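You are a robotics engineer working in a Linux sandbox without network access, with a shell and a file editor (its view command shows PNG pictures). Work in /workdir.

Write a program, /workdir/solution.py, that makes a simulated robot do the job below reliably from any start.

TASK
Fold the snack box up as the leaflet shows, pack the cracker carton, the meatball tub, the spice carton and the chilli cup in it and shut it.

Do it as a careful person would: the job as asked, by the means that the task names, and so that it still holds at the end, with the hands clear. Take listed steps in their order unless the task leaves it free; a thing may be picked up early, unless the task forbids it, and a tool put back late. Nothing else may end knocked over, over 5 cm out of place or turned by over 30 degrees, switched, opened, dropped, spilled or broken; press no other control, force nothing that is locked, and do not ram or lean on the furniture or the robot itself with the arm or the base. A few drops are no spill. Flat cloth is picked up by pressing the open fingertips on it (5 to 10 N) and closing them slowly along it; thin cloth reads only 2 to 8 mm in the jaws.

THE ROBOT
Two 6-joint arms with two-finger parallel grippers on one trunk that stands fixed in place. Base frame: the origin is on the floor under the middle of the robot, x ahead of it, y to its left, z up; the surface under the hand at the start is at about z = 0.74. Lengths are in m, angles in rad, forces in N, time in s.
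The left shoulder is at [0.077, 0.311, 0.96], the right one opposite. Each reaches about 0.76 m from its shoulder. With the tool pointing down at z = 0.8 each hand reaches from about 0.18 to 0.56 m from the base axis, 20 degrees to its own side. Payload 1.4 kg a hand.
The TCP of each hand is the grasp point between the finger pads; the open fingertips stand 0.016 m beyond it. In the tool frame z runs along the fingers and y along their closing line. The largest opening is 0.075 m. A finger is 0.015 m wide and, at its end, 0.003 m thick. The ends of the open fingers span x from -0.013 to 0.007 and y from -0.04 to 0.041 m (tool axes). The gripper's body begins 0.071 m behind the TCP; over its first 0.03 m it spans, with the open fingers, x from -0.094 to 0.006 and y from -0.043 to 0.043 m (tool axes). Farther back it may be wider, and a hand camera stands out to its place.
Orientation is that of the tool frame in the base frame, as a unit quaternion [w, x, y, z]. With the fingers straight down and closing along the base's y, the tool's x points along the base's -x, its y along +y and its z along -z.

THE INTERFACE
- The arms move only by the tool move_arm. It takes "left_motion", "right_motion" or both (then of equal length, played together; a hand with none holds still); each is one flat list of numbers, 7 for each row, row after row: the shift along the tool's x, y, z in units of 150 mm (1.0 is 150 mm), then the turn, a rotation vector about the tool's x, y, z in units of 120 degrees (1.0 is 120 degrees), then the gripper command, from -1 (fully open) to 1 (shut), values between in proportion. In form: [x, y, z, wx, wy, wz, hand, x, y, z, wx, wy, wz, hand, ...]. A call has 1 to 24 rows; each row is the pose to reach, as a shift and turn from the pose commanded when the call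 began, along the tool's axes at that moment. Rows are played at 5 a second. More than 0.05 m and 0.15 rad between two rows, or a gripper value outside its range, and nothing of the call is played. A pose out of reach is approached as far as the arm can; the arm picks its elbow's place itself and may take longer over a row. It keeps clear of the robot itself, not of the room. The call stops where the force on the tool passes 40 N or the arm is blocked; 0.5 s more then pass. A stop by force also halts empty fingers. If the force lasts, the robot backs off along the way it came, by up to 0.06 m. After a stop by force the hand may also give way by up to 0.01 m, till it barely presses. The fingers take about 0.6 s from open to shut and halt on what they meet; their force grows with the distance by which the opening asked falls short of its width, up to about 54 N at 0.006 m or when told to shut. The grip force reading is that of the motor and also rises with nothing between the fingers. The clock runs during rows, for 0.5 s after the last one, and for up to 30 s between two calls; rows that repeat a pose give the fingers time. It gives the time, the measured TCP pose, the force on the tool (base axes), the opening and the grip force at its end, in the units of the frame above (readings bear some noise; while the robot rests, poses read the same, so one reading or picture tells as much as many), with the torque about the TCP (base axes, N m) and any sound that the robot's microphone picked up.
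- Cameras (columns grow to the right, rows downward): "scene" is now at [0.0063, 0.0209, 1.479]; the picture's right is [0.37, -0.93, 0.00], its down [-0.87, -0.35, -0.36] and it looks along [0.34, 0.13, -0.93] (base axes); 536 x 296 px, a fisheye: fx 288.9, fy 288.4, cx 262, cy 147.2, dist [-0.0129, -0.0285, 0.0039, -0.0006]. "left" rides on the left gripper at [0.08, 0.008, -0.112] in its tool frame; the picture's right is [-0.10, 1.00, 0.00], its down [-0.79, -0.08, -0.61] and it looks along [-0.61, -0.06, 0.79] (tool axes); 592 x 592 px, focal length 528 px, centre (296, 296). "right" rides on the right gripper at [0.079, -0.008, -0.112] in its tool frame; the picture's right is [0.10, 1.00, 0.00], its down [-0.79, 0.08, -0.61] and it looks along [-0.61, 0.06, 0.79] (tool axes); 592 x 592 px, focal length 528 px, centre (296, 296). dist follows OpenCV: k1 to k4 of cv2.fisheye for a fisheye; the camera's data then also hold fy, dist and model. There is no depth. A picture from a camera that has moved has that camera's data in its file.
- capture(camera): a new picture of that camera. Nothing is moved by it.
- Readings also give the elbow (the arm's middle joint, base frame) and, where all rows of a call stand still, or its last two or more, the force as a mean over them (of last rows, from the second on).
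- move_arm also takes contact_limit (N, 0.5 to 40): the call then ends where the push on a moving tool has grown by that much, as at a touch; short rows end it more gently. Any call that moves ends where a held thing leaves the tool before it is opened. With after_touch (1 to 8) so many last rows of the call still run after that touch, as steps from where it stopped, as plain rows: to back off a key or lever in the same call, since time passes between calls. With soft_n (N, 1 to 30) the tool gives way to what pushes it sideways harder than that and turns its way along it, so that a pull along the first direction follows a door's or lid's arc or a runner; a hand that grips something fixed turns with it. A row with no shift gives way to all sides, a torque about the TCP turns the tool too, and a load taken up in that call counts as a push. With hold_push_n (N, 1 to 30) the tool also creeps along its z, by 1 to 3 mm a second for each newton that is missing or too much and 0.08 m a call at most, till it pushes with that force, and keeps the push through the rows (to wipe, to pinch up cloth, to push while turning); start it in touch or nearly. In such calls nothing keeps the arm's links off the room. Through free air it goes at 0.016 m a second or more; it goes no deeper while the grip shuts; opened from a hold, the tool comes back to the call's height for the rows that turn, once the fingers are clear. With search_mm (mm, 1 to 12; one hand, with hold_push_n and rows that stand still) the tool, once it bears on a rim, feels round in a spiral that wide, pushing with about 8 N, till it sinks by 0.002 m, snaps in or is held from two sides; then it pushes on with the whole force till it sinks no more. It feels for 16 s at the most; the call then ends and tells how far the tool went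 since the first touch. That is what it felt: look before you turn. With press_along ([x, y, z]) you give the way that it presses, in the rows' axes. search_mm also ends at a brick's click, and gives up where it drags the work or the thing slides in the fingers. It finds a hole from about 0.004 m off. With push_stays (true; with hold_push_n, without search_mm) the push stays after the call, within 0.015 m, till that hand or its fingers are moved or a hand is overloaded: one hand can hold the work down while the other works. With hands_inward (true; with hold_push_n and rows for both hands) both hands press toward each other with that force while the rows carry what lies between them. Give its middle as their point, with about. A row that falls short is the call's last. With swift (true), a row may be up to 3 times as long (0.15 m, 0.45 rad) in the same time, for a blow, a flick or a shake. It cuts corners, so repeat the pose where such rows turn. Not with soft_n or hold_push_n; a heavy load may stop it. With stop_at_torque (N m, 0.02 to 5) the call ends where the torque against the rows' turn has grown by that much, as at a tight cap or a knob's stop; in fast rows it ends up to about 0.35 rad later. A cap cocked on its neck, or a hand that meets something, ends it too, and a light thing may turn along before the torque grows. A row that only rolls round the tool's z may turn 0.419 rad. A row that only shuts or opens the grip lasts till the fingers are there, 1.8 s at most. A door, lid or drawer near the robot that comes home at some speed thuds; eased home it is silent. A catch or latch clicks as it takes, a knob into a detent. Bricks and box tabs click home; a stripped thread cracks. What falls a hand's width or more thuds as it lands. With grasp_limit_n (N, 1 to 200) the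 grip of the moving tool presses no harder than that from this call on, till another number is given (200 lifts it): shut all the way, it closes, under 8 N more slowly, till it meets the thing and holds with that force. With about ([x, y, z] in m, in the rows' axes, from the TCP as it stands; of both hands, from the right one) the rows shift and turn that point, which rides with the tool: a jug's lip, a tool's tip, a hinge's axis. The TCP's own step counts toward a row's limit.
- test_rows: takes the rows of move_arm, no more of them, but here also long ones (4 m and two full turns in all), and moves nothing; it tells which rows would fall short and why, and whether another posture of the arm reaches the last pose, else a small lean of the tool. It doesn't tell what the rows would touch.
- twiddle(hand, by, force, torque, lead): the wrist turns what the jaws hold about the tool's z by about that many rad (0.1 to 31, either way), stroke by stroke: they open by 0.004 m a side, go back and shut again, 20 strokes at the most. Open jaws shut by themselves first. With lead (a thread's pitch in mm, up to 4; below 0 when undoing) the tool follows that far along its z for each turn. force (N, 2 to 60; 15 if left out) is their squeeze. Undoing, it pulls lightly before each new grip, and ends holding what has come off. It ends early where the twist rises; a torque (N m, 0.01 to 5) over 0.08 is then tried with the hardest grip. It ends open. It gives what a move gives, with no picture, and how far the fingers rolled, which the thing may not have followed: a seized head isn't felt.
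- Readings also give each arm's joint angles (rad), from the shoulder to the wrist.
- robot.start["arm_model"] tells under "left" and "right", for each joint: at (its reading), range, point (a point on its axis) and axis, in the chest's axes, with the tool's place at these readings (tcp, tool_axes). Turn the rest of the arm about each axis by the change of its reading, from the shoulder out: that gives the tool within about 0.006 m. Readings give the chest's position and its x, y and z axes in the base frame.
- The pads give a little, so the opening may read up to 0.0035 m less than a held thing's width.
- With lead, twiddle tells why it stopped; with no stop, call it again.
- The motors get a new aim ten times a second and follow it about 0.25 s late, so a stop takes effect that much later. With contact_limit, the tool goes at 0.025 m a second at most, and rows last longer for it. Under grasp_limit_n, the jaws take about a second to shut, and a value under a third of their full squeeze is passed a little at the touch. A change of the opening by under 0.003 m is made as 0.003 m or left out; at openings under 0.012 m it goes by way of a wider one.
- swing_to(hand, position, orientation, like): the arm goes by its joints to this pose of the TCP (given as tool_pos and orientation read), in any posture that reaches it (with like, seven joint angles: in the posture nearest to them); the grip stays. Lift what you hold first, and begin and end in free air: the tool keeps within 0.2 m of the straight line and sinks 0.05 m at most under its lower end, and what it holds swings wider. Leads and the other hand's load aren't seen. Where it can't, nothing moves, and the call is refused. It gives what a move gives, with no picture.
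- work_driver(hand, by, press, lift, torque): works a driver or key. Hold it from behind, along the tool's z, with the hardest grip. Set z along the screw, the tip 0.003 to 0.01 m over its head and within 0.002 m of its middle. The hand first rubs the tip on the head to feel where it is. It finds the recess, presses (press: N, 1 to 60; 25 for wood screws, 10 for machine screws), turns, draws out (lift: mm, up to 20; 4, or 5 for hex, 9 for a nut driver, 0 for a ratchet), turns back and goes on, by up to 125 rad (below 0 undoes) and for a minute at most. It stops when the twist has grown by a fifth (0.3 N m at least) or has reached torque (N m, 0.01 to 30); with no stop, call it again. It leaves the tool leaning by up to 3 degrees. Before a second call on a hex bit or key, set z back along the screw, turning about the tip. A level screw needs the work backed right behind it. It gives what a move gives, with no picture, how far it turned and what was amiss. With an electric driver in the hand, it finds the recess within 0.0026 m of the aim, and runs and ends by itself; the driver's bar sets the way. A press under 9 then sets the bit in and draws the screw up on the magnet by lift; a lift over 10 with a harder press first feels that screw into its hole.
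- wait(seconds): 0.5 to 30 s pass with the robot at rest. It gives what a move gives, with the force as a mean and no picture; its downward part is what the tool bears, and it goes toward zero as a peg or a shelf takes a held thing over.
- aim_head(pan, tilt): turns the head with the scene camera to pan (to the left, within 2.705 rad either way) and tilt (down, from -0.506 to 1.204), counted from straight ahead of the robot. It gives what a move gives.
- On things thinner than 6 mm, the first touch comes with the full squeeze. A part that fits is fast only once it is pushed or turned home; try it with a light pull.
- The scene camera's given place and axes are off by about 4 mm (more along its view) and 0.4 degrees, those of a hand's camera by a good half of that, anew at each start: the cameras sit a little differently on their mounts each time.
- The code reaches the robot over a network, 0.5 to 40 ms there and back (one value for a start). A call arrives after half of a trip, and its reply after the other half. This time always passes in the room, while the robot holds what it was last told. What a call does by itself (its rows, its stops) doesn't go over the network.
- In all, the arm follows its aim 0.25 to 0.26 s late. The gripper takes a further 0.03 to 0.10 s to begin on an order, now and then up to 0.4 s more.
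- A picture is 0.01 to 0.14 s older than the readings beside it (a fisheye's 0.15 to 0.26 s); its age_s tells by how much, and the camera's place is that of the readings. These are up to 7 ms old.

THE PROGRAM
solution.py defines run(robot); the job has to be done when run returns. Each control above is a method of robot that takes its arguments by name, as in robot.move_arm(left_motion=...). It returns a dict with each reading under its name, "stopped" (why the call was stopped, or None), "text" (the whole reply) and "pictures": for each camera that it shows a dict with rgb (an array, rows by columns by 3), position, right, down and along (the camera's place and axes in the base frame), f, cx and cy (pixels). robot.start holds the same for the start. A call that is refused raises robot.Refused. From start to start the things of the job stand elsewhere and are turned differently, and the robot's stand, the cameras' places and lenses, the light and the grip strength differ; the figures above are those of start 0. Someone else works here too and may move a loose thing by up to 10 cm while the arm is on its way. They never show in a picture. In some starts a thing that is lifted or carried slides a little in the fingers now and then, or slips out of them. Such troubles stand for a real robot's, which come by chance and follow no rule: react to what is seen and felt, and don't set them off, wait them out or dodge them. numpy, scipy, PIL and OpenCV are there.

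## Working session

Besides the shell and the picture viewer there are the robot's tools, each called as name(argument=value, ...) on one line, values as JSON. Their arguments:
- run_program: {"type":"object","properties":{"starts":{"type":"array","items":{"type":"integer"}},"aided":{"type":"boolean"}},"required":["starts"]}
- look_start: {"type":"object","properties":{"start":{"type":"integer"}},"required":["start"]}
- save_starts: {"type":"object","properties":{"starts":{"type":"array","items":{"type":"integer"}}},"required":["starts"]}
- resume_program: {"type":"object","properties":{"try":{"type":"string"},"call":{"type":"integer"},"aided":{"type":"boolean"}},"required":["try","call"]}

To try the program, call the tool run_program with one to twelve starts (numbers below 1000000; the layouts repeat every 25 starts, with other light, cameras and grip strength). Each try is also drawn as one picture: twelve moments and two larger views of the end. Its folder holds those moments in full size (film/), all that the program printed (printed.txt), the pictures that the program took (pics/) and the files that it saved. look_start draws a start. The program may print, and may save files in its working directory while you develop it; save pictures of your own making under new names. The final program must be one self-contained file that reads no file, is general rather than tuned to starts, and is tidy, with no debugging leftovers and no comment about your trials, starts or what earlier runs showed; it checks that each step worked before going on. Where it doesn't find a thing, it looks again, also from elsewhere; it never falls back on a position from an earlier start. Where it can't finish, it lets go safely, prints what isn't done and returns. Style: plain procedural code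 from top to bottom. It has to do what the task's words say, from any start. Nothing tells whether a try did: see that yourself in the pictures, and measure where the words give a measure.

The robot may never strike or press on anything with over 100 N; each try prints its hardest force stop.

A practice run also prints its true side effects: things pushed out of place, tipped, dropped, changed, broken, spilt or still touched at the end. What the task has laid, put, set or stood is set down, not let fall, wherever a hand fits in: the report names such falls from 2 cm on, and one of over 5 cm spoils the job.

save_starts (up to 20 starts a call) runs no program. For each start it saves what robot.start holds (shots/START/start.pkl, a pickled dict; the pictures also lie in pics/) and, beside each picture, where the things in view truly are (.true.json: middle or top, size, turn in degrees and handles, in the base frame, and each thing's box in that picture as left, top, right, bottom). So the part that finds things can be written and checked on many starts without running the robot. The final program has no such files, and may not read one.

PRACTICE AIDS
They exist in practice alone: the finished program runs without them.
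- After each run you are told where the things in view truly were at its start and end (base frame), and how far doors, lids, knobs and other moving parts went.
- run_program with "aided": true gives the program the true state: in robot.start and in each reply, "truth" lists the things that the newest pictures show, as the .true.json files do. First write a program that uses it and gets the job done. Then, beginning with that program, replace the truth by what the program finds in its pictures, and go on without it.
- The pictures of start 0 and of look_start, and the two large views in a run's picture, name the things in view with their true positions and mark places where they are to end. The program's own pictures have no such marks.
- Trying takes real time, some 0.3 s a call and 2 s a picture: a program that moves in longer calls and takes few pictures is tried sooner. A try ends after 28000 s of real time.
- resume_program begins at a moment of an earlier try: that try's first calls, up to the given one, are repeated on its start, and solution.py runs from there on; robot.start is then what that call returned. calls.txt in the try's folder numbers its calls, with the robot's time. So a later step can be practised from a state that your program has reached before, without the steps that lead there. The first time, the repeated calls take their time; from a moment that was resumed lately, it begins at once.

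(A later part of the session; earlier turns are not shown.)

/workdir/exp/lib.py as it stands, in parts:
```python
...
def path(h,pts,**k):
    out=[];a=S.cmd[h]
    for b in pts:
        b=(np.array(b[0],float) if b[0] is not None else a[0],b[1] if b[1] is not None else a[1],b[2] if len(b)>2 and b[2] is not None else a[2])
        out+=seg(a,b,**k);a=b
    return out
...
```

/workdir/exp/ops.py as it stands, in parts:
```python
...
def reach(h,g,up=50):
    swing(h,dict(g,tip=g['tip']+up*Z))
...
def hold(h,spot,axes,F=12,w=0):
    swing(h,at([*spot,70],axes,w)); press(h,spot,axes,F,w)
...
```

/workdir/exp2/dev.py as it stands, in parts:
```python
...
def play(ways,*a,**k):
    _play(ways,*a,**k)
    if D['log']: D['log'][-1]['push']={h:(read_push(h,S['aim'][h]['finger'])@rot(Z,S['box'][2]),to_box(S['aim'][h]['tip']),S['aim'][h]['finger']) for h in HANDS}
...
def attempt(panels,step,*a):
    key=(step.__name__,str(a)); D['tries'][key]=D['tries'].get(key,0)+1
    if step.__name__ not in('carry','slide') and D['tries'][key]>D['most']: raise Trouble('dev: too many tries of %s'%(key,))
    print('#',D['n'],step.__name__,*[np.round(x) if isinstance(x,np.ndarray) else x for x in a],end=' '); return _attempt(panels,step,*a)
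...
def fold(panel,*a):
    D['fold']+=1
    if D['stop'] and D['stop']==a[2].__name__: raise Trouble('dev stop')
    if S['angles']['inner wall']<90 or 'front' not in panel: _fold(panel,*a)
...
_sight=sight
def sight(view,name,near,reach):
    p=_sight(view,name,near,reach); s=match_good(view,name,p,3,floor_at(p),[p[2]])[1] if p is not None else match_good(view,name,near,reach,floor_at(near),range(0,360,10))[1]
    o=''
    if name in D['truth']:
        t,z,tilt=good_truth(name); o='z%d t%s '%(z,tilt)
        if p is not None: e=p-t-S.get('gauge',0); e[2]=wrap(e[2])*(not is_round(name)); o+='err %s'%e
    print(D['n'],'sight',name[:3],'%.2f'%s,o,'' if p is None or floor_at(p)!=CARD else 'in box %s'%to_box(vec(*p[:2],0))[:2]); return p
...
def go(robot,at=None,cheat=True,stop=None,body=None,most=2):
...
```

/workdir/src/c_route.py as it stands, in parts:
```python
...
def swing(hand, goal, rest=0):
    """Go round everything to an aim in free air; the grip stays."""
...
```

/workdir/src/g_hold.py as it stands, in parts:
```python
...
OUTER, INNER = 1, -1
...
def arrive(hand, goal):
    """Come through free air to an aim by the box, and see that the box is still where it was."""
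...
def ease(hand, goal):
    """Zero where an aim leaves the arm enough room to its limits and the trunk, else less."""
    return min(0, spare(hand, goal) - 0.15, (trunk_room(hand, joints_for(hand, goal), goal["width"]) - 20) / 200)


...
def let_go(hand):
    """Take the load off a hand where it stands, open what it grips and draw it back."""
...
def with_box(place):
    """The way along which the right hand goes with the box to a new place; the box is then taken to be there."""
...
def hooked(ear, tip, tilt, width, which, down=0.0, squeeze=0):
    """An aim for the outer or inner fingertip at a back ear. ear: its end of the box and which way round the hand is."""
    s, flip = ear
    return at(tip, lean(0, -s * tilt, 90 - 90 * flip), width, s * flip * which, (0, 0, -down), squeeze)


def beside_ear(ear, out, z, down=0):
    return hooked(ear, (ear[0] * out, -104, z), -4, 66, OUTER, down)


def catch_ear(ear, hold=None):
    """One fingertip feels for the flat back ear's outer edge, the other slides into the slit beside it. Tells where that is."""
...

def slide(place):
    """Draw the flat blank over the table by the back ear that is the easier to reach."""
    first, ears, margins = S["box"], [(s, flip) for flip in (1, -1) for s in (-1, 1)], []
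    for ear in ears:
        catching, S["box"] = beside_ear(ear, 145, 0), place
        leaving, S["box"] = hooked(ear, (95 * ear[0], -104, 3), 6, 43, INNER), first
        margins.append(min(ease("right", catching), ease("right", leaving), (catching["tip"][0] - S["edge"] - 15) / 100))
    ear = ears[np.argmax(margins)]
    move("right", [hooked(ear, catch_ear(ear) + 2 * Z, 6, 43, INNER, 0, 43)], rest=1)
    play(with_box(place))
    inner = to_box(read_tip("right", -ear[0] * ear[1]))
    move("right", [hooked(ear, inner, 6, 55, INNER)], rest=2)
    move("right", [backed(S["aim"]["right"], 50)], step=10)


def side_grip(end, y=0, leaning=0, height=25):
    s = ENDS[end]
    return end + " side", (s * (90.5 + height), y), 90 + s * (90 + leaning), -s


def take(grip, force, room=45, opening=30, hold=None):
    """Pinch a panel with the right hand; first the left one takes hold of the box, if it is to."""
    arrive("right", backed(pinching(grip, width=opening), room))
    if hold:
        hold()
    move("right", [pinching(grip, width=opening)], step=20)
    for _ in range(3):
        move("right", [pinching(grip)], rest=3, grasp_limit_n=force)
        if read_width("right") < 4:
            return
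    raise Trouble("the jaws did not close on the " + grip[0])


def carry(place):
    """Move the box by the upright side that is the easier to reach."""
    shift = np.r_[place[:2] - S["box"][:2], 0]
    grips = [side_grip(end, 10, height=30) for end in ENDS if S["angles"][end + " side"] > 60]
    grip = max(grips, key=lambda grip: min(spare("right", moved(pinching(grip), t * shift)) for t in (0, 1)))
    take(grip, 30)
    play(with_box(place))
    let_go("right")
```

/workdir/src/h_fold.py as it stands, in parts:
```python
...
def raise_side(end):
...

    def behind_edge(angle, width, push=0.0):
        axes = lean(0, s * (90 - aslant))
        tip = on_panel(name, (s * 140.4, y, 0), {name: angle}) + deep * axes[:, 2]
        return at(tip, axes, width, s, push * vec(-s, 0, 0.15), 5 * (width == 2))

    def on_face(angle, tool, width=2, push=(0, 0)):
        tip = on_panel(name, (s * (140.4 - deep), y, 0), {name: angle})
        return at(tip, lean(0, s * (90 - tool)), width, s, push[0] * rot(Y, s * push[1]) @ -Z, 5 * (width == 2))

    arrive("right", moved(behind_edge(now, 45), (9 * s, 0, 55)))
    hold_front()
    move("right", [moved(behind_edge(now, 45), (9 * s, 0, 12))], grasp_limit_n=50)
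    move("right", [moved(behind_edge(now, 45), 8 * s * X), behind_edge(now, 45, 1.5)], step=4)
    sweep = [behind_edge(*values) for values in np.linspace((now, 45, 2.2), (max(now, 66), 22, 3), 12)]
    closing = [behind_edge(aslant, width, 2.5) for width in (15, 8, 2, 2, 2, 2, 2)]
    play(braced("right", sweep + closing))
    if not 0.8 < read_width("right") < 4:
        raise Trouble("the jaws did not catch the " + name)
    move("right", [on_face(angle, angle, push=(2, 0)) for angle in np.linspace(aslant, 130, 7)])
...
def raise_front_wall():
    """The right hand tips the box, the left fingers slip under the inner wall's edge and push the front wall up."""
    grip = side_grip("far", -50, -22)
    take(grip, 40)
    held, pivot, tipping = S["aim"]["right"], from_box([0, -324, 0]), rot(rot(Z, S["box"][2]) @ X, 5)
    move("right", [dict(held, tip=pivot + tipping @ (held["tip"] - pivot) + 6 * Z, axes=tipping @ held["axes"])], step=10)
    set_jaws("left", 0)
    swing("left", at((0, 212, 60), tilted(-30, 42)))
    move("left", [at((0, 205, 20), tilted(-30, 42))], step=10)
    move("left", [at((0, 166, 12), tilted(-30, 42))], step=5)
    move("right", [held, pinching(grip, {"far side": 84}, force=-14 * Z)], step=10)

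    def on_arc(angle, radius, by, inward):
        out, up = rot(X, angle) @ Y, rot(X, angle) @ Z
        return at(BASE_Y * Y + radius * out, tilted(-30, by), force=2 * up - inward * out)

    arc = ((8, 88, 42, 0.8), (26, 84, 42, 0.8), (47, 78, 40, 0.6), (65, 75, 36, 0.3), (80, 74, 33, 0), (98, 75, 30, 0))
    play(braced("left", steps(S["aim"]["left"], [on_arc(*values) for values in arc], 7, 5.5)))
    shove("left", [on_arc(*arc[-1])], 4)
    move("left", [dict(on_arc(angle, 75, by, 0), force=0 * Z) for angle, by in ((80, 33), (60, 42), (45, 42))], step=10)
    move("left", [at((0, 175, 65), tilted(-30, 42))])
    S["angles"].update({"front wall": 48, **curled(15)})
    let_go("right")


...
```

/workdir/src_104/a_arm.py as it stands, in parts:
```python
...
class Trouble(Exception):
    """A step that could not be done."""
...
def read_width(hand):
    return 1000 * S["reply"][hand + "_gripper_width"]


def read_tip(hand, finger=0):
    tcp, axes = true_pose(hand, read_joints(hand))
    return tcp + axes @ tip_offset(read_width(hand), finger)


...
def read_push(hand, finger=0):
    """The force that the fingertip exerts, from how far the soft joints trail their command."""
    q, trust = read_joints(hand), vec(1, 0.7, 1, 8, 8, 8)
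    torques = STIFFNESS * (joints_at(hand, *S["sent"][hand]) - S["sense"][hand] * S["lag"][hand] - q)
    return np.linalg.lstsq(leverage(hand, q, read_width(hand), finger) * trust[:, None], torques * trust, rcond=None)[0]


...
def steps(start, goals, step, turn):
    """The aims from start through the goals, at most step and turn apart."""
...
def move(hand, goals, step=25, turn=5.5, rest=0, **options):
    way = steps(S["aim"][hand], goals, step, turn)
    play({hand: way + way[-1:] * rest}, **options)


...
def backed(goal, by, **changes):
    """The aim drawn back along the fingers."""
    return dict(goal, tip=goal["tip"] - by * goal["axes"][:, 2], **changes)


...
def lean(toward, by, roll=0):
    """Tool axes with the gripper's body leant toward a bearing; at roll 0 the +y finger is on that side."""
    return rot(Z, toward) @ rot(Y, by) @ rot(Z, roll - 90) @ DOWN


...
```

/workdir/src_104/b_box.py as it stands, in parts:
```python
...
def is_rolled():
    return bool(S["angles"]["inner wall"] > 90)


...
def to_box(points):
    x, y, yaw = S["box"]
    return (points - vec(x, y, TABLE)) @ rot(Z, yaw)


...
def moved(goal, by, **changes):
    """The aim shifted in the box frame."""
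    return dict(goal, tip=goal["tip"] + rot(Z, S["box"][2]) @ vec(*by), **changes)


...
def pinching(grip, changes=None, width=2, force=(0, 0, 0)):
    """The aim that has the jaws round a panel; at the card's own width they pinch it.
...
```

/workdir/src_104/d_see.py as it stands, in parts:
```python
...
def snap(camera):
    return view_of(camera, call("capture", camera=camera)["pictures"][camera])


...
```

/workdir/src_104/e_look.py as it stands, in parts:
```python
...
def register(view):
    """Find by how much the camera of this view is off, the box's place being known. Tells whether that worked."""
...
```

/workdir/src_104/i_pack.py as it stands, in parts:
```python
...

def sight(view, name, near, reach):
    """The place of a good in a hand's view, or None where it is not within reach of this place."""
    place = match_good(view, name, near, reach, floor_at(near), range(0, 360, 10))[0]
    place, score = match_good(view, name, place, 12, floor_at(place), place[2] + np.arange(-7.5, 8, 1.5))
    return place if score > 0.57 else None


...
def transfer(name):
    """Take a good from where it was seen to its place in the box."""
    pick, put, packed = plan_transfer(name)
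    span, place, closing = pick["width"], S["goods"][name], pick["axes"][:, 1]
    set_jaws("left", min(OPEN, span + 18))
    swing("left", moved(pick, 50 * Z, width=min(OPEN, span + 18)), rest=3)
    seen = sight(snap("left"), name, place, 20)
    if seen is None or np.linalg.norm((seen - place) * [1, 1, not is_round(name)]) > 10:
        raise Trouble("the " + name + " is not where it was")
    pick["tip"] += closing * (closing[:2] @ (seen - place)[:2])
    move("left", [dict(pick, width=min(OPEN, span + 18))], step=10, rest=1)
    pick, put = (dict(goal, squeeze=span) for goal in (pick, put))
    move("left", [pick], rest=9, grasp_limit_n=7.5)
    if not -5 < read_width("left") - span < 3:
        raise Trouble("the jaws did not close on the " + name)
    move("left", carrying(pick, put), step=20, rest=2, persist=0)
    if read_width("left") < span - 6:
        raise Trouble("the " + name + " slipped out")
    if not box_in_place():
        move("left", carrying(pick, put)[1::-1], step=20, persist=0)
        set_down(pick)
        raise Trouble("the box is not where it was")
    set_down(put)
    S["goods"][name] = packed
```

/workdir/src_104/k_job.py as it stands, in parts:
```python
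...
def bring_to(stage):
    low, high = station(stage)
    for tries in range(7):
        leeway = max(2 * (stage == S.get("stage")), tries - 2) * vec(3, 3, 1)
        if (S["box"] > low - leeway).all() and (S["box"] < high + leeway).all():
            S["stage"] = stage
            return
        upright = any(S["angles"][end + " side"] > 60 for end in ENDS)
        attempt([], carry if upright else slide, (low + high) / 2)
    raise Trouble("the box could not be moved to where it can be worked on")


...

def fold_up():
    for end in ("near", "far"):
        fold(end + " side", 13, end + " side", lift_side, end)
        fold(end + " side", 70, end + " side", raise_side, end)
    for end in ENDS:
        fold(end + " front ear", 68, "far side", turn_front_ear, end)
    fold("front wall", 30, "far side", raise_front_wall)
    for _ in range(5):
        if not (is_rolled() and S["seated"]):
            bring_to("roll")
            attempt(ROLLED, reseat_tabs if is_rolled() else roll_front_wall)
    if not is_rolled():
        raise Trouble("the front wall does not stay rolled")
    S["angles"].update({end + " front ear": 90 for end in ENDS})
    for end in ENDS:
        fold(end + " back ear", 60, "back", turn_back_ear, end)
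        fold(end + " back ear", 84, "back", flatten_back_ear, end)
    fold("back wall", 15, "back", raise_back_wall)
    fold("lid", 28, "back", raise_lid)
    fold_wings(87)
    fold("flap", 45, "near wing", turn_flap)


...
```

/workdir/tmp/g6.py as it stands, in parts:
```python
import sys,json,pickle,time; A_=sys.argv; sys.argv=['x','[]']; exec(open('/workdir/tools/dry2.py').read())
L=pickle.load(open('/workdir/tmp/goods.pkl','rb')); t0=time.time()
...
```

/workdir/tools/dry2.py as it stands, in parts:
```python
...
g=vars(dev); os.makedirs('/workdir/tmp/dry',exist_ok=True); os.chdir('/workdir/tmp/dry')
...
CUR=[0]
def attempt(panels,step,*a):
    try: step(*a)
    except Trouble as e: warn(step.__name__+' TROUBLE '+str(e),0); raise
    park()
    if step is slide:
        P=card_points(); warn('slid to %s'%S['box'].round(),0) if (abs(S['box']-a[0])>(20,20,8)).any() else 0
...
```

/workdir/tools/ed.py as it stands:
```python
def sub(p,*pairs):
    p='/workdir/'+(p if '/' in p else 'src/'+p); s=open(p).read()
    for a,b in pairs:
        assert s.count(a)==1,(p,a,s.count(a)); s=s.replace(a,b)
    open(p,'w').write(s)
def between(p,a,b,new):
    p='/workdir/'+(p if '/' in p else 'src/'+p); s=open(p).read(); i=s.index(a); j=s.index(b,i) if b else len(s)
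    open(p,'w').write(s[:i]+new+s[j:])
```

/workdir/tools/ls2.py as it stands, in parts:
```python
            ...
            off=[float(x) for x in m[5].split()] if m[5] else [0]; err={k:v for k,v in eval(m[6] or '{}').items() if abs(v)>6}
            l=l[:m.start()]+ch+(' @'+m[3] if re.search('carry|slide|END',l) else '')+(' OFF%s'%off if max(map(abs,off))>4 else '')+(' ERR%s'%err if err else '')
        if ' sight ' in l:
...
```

```bash
cd /workdir && cat > tmp/e1.py <<'E'
import sys; sys.path.insert(0,'tools')
from ed import *
sub('i_pack.py',('def sight(view, name, near, reach):','def sight(view, name, near, reach, least=0.57):'),('score > 0.57 else','score > least else'),
('''    swing("left", moved(pick, 50 * Z, width=min(OPEN, span + 18)), rest=3)
    seen = sight(snap("left"), name, place, 20)''','''    swing("left", moved(backed(pick, 50), 12 * Z, width=min(OPEN, span + 18)), rest=3)
    seen = sight(snap("left"), name, place, 20, 0.4)'''),
('''    move("left", [dict(pick, width=min(OPEN, span + 18))], step=10, rest=1)''','''    move("left", [moved(pick, z * Z, width=min(OPEN, span + 18)) for z in (30, 0)], step=10, rest=1)'''))
sub('h_fold.py',('''    move("right", [held, pinching(grip, {"far side": 84}, force=-14 * Z)], step=10)
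''','''    for goal in steps(S["aim"]["right"], [held], 8, 5):
        move("right", [goal])
        if read_push("right")[2] < -3.5 or read_width("right") < 1:
            raise Trouble("the box has slipped in the jaws")
    move("right", [pinching(grip, {"far side": 84}, force=-14 * Z)], step=10)
'''),
('''    def behind_edge(angle, width, push=0.0):
        axes = lean(0, s * (90 - aslant))
''','''    def behind_edge(angle, width, push=0.0, under=None):
        axes = lean(0, s * np.interp(angle, (35, 66), (under or scooping, 90 - aslant)))
'''),
('''    arrive("right", moved(behind_edge(now, 45), (9 * s, 0, 55)))
''','''    scooping = max((26, 20, 14, 8), key=lambda under: ease("right", moved(behind_edge(now, 45, under=under), 9 * s * X)))
    arrive("right", moved(behind_edge(now, 45), (9 * s, 0, 55)))
'''))
between('g_hold.py','def slide(place):','def side_grip(','''def slide(ear, place):
    """Draw the blank over the table by a flat back ear."""
    move("right", [hooked(ear, catch_ear(ear) + 2 * Z, 6, 43, INNER, 0, 43)], rest=1)
    play(with_box(place))
    inner = to_box(read_tip("right", -ear[0] * ear[1]))
    move("right", [hooked(ear, inner, 6, 55, INNER)], rest=2)
    move("right", [backed(S["aim"]["right"], 50)], step=10)


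''')
between('g_hold.py','def take(',None,'''def take(grip, force, room=45, opening=30, hold=None):
    """Pinch a panel with the right hand; first the left one takes hold of the box, if it is to."""
    arrive("right", backed(pinching(grip, width=opening), room))
    if hold:
        hold()
    move("right", [pinching(grip, width=opening)], step=20)
    for _ in range(3):
        move("right", [pinching(grip)], rest=3, grasp_limit_n=force)
        if read_width("right") < 4:
            return
    raise Trouble("the jaws did not close on the " + grip[0])


def carry(grip, place):
    """Move the box by an upright side."""
    take(grip, 30)
    play(with_box(place))
    let_go("right")


def handles():
    """The ways to move the box: the step, what it takes hold of, and the aims at which it does so and lets go."""
    for end, s in ENDS.items():
        side = S["angles"][end + " side"]
        if side > 60:
            for grip in [side_grip(end, 10, leaning, 30) for leaning in (0, 30, -30)]:
                yield carry, grip, pinching(grip, width=30), pinching(grip, width=22)
        elif side < 30 and S["angles"][end + " back ear"] < 10:
            for ear in ((s, 1), (s, -1)):
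                yield slide, ear, beside_ear(ear, 145, 0), hooked(ear, (95 * s, -104, 3), 6, 43, INNER)


def shift_box(place):
    """Move the box to this place by what is the easiest to reach."""
    first, options = S["box"], []
    S["box"] = place
    leaving = [ease("right", goal) for *_, goal in handles()]
    S["box"] = first
    for (step, handle, goal, _), later in zip(handles(), leaving):
        on_table = 0 if step is carry else (goal["tip"][0] - S["edge"] - 15) / 100
        options.append((min(ease("right", goal), later, on_table) - 0.02 * (step is slide), step, handle))
    if not options:
        raise Trouble("there is nothing to move the box by")
    _, step, handle = max(options, key=lambda option: option[0])
    step(handle, place)
''')
sub('k_job.py',('''        upright = any(S["angles"][end + " side"] > 60 for end in ENDS)
        attempt([], carry if upright else slide, (low + high) / 2)''','''        attempt([], shift_box, (low + high) / 2)'''))
between('k_job.py','def fold_up():','    if not is_rolled():','''def fold_sides(slack=0):
    for end in ("near", "far"):
        fold(end + " side", 13, end + " side", lift_side, end)
        fold(end + " side", 70 - slack, end + " side", raise_side, end)
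    for end in ENDS:
        fold(end + " front ear", 68 - slack, "far side", turn_front_ear, end)


def fold_up():
    fold_sides()
    for _ in range(8):
        if not is_rolled():
            fold_sides(15)
        if S["angles"]["front wall"] < 30:
            bring_to("far side")
            attempt(["front wall"], raise_front_wall)
        elif not (is_rolled() and S["seated"]):
            bring_to("roll")
            attempt(ROLLED, reseat_tabs if is_rolled() else roll_front_wall)
''')
sub('exp2/dev.py',("not in('carry','slide')","not in('shift_box',)"),('def sight(view,name,near,reach):\n    p=_sight(view,name,near,reach)','def sight(view,name,near,reach,*a):\n    p=_sight(view,name,near,reach,*a)'))
sub('tools/dry2.py',('if step is slide:','if step is shift_box:'))
E
python3 tmp/e1.py; sed -i "s/carry|slide/shift_box|carry|slide/g" tools/ls2.py
cat > tmp/x.py <<'E'
_ca=carry
def carry(grip,place): CH.setdefault((grip[0],grip[2]),[]).append(CUR[0]); _ca(grip,place)
CH={}; g['carry']=carry
import atexit; atexit.register(lambda:print(CH))
E
(time python3 tools/dry2.py "[0,1,5,9,15,18,21,23]" /workdir/tmp/x.py) 2>&1 | grep -v "^The box" | cut -c1-600
```

```text
shift_box:181>slide:126 | card to things | 0:13 1:2 5:6 9:1
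fold_sides:102>turn_front_ear:104>press:31 | left things | 0:2 1:1 15:-9 18:2 21:2 23:1
fold_sides:102>turn_front_ear:104>press:32 | left things | 0:2 1:1 15:-9 18:2 21:2 23:1
fold_sides:102>turn_front_ear:105>crease:68>let_go:70 | left things | 0:2 1:1 15:-9 18:2 21:2 23:1
raise_back_wall:210>take:139>swing:110 | right limit j6 | 0:1 1:1 5:1 9:1 15:1 18:1 21:1 23:1
shift_box:181>slide:125>catch_ear:103 | right things | 1:2
fold_sides:99>lift_side:11 | right limit j4 | 5:1 18:1 21:1 23:2
fold_sides:99>lift_side:13 | right limit j4 | 5:1 18:1 21:1 23:1
fold_sides:99>lift_side:14 | right limit j4 | 5:0 15:2 18:1 21:1 23:1
fold_sides:100>raise_side:45 | right limit j4 | 5:1 18:1 21:1
shift_box:181>slide:126 | right things | 9:1
shift_box:181>slide:128 | right things | 9:3
shift_box:181>slide:129 | right things | 9:4
fold_sides:99>bring_to:50>shift_box:181>carry:153 | card to things | 9:1
fold_wings:93>bring_to:50>shift_box:181>carry:153 | right things | 9:0
fold_wings:93>bring_to:50>shift_box:181>carry:154>let_go:73 | right things | 9:0
fold_wings:93>bring_to:50>shift_box:181>carry:154>let_go:74 | right things | 9:3
fold_sides:102>turn_front_ear:105>crease:68>let_go:74 | left things | 15:-4
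fold_sides:100>raise_side:36>swing:110 | right limit j4 | 23:1
{('far side', 180): [0, 0, 1, 1, 5, 5, 9, 9, 15, 15, 18, 18, 21, 21, 23, 23], ('far side', 150): [0, 0, 1, 1, 5, 5, 9, 9, 15, 15, 18, 18, 21, 21, 23, 23], ('near side', 0): [1, 5, 9, 18, 21, 23]}

real	2m27.934s
user	2m26.424s
sys	0m0.206s
```

```bash
cd /workdir && wc -l src/*.py && cat src/g_hold.py
```

```text
  375 src/a_arm.py
  130 src/b_box.py
  110 src/c_route.py
  268 src/d_see.py
  222 src/e_look.py
   71 src/f_survey.py
  181 src/g_hold.py
  250 src/h_fold.py
  194 src/i_pack.py
   65 src/j_shut.py
  175 src/k_job.py
 2041 total


# ------------------------------------------------------------------ holding and shifting the box

OUTER, INNER = 1, -1


def box_in_place():
    """Whether the head still sees the box's edges, both those along and those across, where it saw them last."""
    view, (nudge, shown) = snap("scene"), S["seen"]
    view["nudge"] = nudge
    match_card(view, 6)
    along_x = abs(np.einsum("nij,nj->ni", placed_panels()[0][RIM_PANEL], np.cross(RIM_OUT, Z)) @ heading(S["box"][2])) > 0.7
    return all(found > 0.55 * expected - 4 for found, expected in (support([view], shown & way, False) for way in (along_x, ~along_x)))


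def arrive(hand, goal):
    """Come through free air to an aim by the box, and see that the box is still where it was."""
    if abs(read_width(hand) - goal["width"]) > 4:
        set_jaws(hand, goal["width"])
    swing(hand, goal, rest=2)
    if not box_in_place():
        raise Trouble("the box is not where it was")


def press(hand, spot, axes, down, inward=0.0):
    """Come down on a spot of the box lightly with the fingertips, then bear on it, down and away from the front."""
    goal, force = at(spot, axes), rot(Z, S["box"][2]) @ vec(0, -inward, -down)
    arrive(hand, moved(goal, 45 * Z))
    move(hand, [moved(goal, 15 * Z)])
    move(hand, [moved(goal, -3 * Z), moved(goal, -3 * Z, force=force)], step=5)
    move(hand, [dict(goal, tip=read_tip(hand), force=force)])
    if np.linalg.norm(read_tip(hand) - goal["tip"]) > 20:
        raise Trouble("the " + hand + " hand slipped off the box")


def ease(hand, goal):
    """Zero where an aim leaves the arm enough room to its limits and the trunk, else less."""
    return min(0, spare(hand, goal) - 0.15, (trunk_room(hand, joints_for(hand, goal), goal["width"]) - 20) / 200)


def reaching(spot, toward, by, roll=0):
    """The left tool's axes for a spot of the box, leant by so much, or otherwise where its reach or the trunk needs it."""
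    return max([lean(toward, angle, roll) for angle in (*range(by, 50, 3), *range(by, -21, -3))], key=lambda axes: ease("left", at(spot, axes)))


def hold_front():
    """The left hand holds the box down by its flat front wall."""
    press("left", (0, 95, 2), reaching((0, 95, 2), 115, 32), 14)


def hold_wall_top(x=0, by=35, force=12):
    press("left", (x, 76, 53), tilted(-12, by), force, 2.5)


def hold_wall():
    """The left hand grips the rolled front wall and bears down on it."""
    goal = at((5, 78, 28), tilted(-28, 0), 35)
    arrive("left", moved(goal, 60 * Z))
    move("left", [goal, dict(goal, width=15)])
    move("left", [dict(goal, width=9, squeeze=9)], rest=3, grasp_limit_n=25)
    move("left", [dict(goal, width=9, squeeze=9, force=-8 * Z)])


def let_go(hand):
    """Take the load off a hand where it stands, open what it grips and draw it back."""
    goal, width = S["aim"][hand], read_width(hand)
    here = aim(read_tip(hand), goal["axes"], width)
    if goal["force"].any():
        move(hand, [dict(here, width=goal["width"], squeeze=goal["squeeze"])], step=15)
    if goal["squeeze"] or (width > 1 and S["reply"][hand + "_grasp_force"] > 3):
        here = dict(here, width=min(OPEN, width + 20))
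        move(hand, [here], rest=2)
    move(hand, [moved(backed(here, 3), 3 * Z), moved(backed(here, 25), 25 * Z)], step=15)


def with_box(place):
    """The way along which the right hand goes with the box to a new place; the box is then taken to be there."""
    first, goal, way = S["box"], S["aim"]["right"], []
    held = dict(goal, tip=to_box(goal["tip"]), axes=rot(Z, -first[2]) @ goal["axes"])
    for S["box"] in np.linspace(first, place, 3 + int(np.linalg.norm((place - first) * [1, 1, 4]) / 10)):
        way.append(at(**held))
    return {"right": way}


def hooked(ear, tip, tilt, width, which, down=0.0, squeeze=0):
    """An aim for the outer or inner fingertip at a back ear. ear: its end of the box and which way round the hand is."""
    s, flip = ear
    return at(tip, lean(0, -s * tilt, 90 - 90 * flip), width, s * flip * which, (0, 0, -down), squeeze)


def beside_ear(ear, out, z, down=0):
    return hooked(ear, (ear[0] * out, -104, z), -4, 66, OUTER, down)


def catch_ear(ear, hold=None):
    """One fingertip feels for the flat back ear's outer edge, the other slides into the slit beside it. Tells where that is."""
    s, finger = ear[0], ear[0] * ear[1]
    arrive("right", beside_ear(ear, 145, 60))
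    if hold:
        hold()
    move("right", [beside_ear(ear, 145, 22)], rest=2, grasp_limit_n=7.5)
    move("right", [beside_ear(ear, 145, 1), beside_ear(ear, 145, 0, 3)], step=4)
    floor = to_box(read_tip("right", finger))[2]
    work({"right": [dict(beside_ear(ear, 138, floor), force=rot(Z, S["box"][2]) @ vec(-s * (2 if hold else 1), 0, -2))]}, firm=3, close=3)
    outer = vec(*to_box(read_tip("right", finger))[:2], floor)
    closing = zip(np.r_[np.arange(66, 42, -2.5), 43.5, 43.5, 43.5], [-3.5, -2.7, -1.9, -1, 0] + [1] * 8, [2, 5, 9] + [12] * 10)
    play({"right": [hooked(ear, outer, -4, 66, OUTER, 3, 66)]
          + [hooked(ear, outer + [-s * width, 0, 2], tilt, width, INNER, down, width) for width, tilt, down in closing]})
    inner = vec(*to_box(read_tip("right", finger))[:2], floor) - 43 * s * X
    for _ in range(4):
        if read_width("right") > 41:
            move("right", [hooked(ear, inner, 1, 43, INNER, 9, 43)], step=4, rest=2, grasp_limit_n=22)
        if read_width("right") < 43.5:
            break
    if not 41 < read_width("right") < 44:
        raise Trouble("the fingertips did not catch the back ear")
    inner = vec(*to_box(read_tip("right", -finger))[:2], floor + 1)
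    move("right", [hooked(ear, inner, 6, 43, INNER, 12, 43)], turn=3)
    return inner


def slide(ear, place):
    """Draw the blank over the table by a flat back ear."""
    move("right", [hooked(ear, catch_ear(ear) + 2 * Z, 6, 43, INNER, 0, 43)], rest=1)
    play(with_box(place))
    inner = to_box(read_tip("right", -ear[0] * ear[1]))
    move("right", [hooked(ear, inner, 6, 55, INNER)], rest=2)
    move("right", [backed(S["aim"]["right"], 50)], step=10)


def side_grip(end, y=0, leaning=0, height=25):
    s = ENDS[end]
    return end + " side", (s * (90.5 + height), y), 90 + s * (90 + leaning), -s


def take(grip, force, room=45, opening=30, hold=None):
    """Pinch a panel with the right hand; first the left one takes hold of the box, if it is to."""
    arrive("right", backed(pinching(grip, width=opening), room))
    if hold:
        hold()
    move("right", [pinching(grip, width=opening)], step=20)
    for _ in range(3):
        move("right", [pinching(grip)], rest=3, grasp_limit_n=force)
        if read_width("right") < 4:
            return
    raise Trouble("the jaws did not close on the " + grip[0])


def carry(grip, place):
    """Move the box by an upright side."""
    take(grip, 30)
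    play(with_box(place))
    let_go("right")


def handles():
    """The ways to move the box: the step, what it takes hold of, and the aims at which it does so and lets go."""
    for end, s in ENDS.items():
        side = S["angles"][end + " side"]
        if side > 60:
            for grip in [side_grip(end, 10, leaning, 30) for leaning in (0, 30, -30)]:
                yield carry, grip, pinching(grip, width=30), pinching(grip, width=22)
        elif side < 30 and S["angles"][end + " back ear"] < 10:
            for ear in ((s, 1), (s, -1)):
                yield slide, ear, beside_ear(ear, 145, 0), hooked(ear, (95 * s, -104, 3), 6, 43, INNER)


def shift_box(place):
    """Move the box to this place by what is the easiest to reach."""
    first, options = S["box"], []
    S["box"] = place
    leaving = [ease("right", goal) for *_, goal in handles()]
    S["box"] = first
    for (step, handle, goal, _), later in zip(handles(), leaving):
        on_table = 0 if step is carry else (goal["tip"][0] - S["edge"] - 15) / 100
        options.append((min(ease("right", goal), later, on_table) - 0.02 * (step is slide), step, handle))
    if not options:
        raise Trouble("there is nothing to move the box by")
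    _, step, handle = max(options, key=lambda option: option[0])
    step(handle, place)
```

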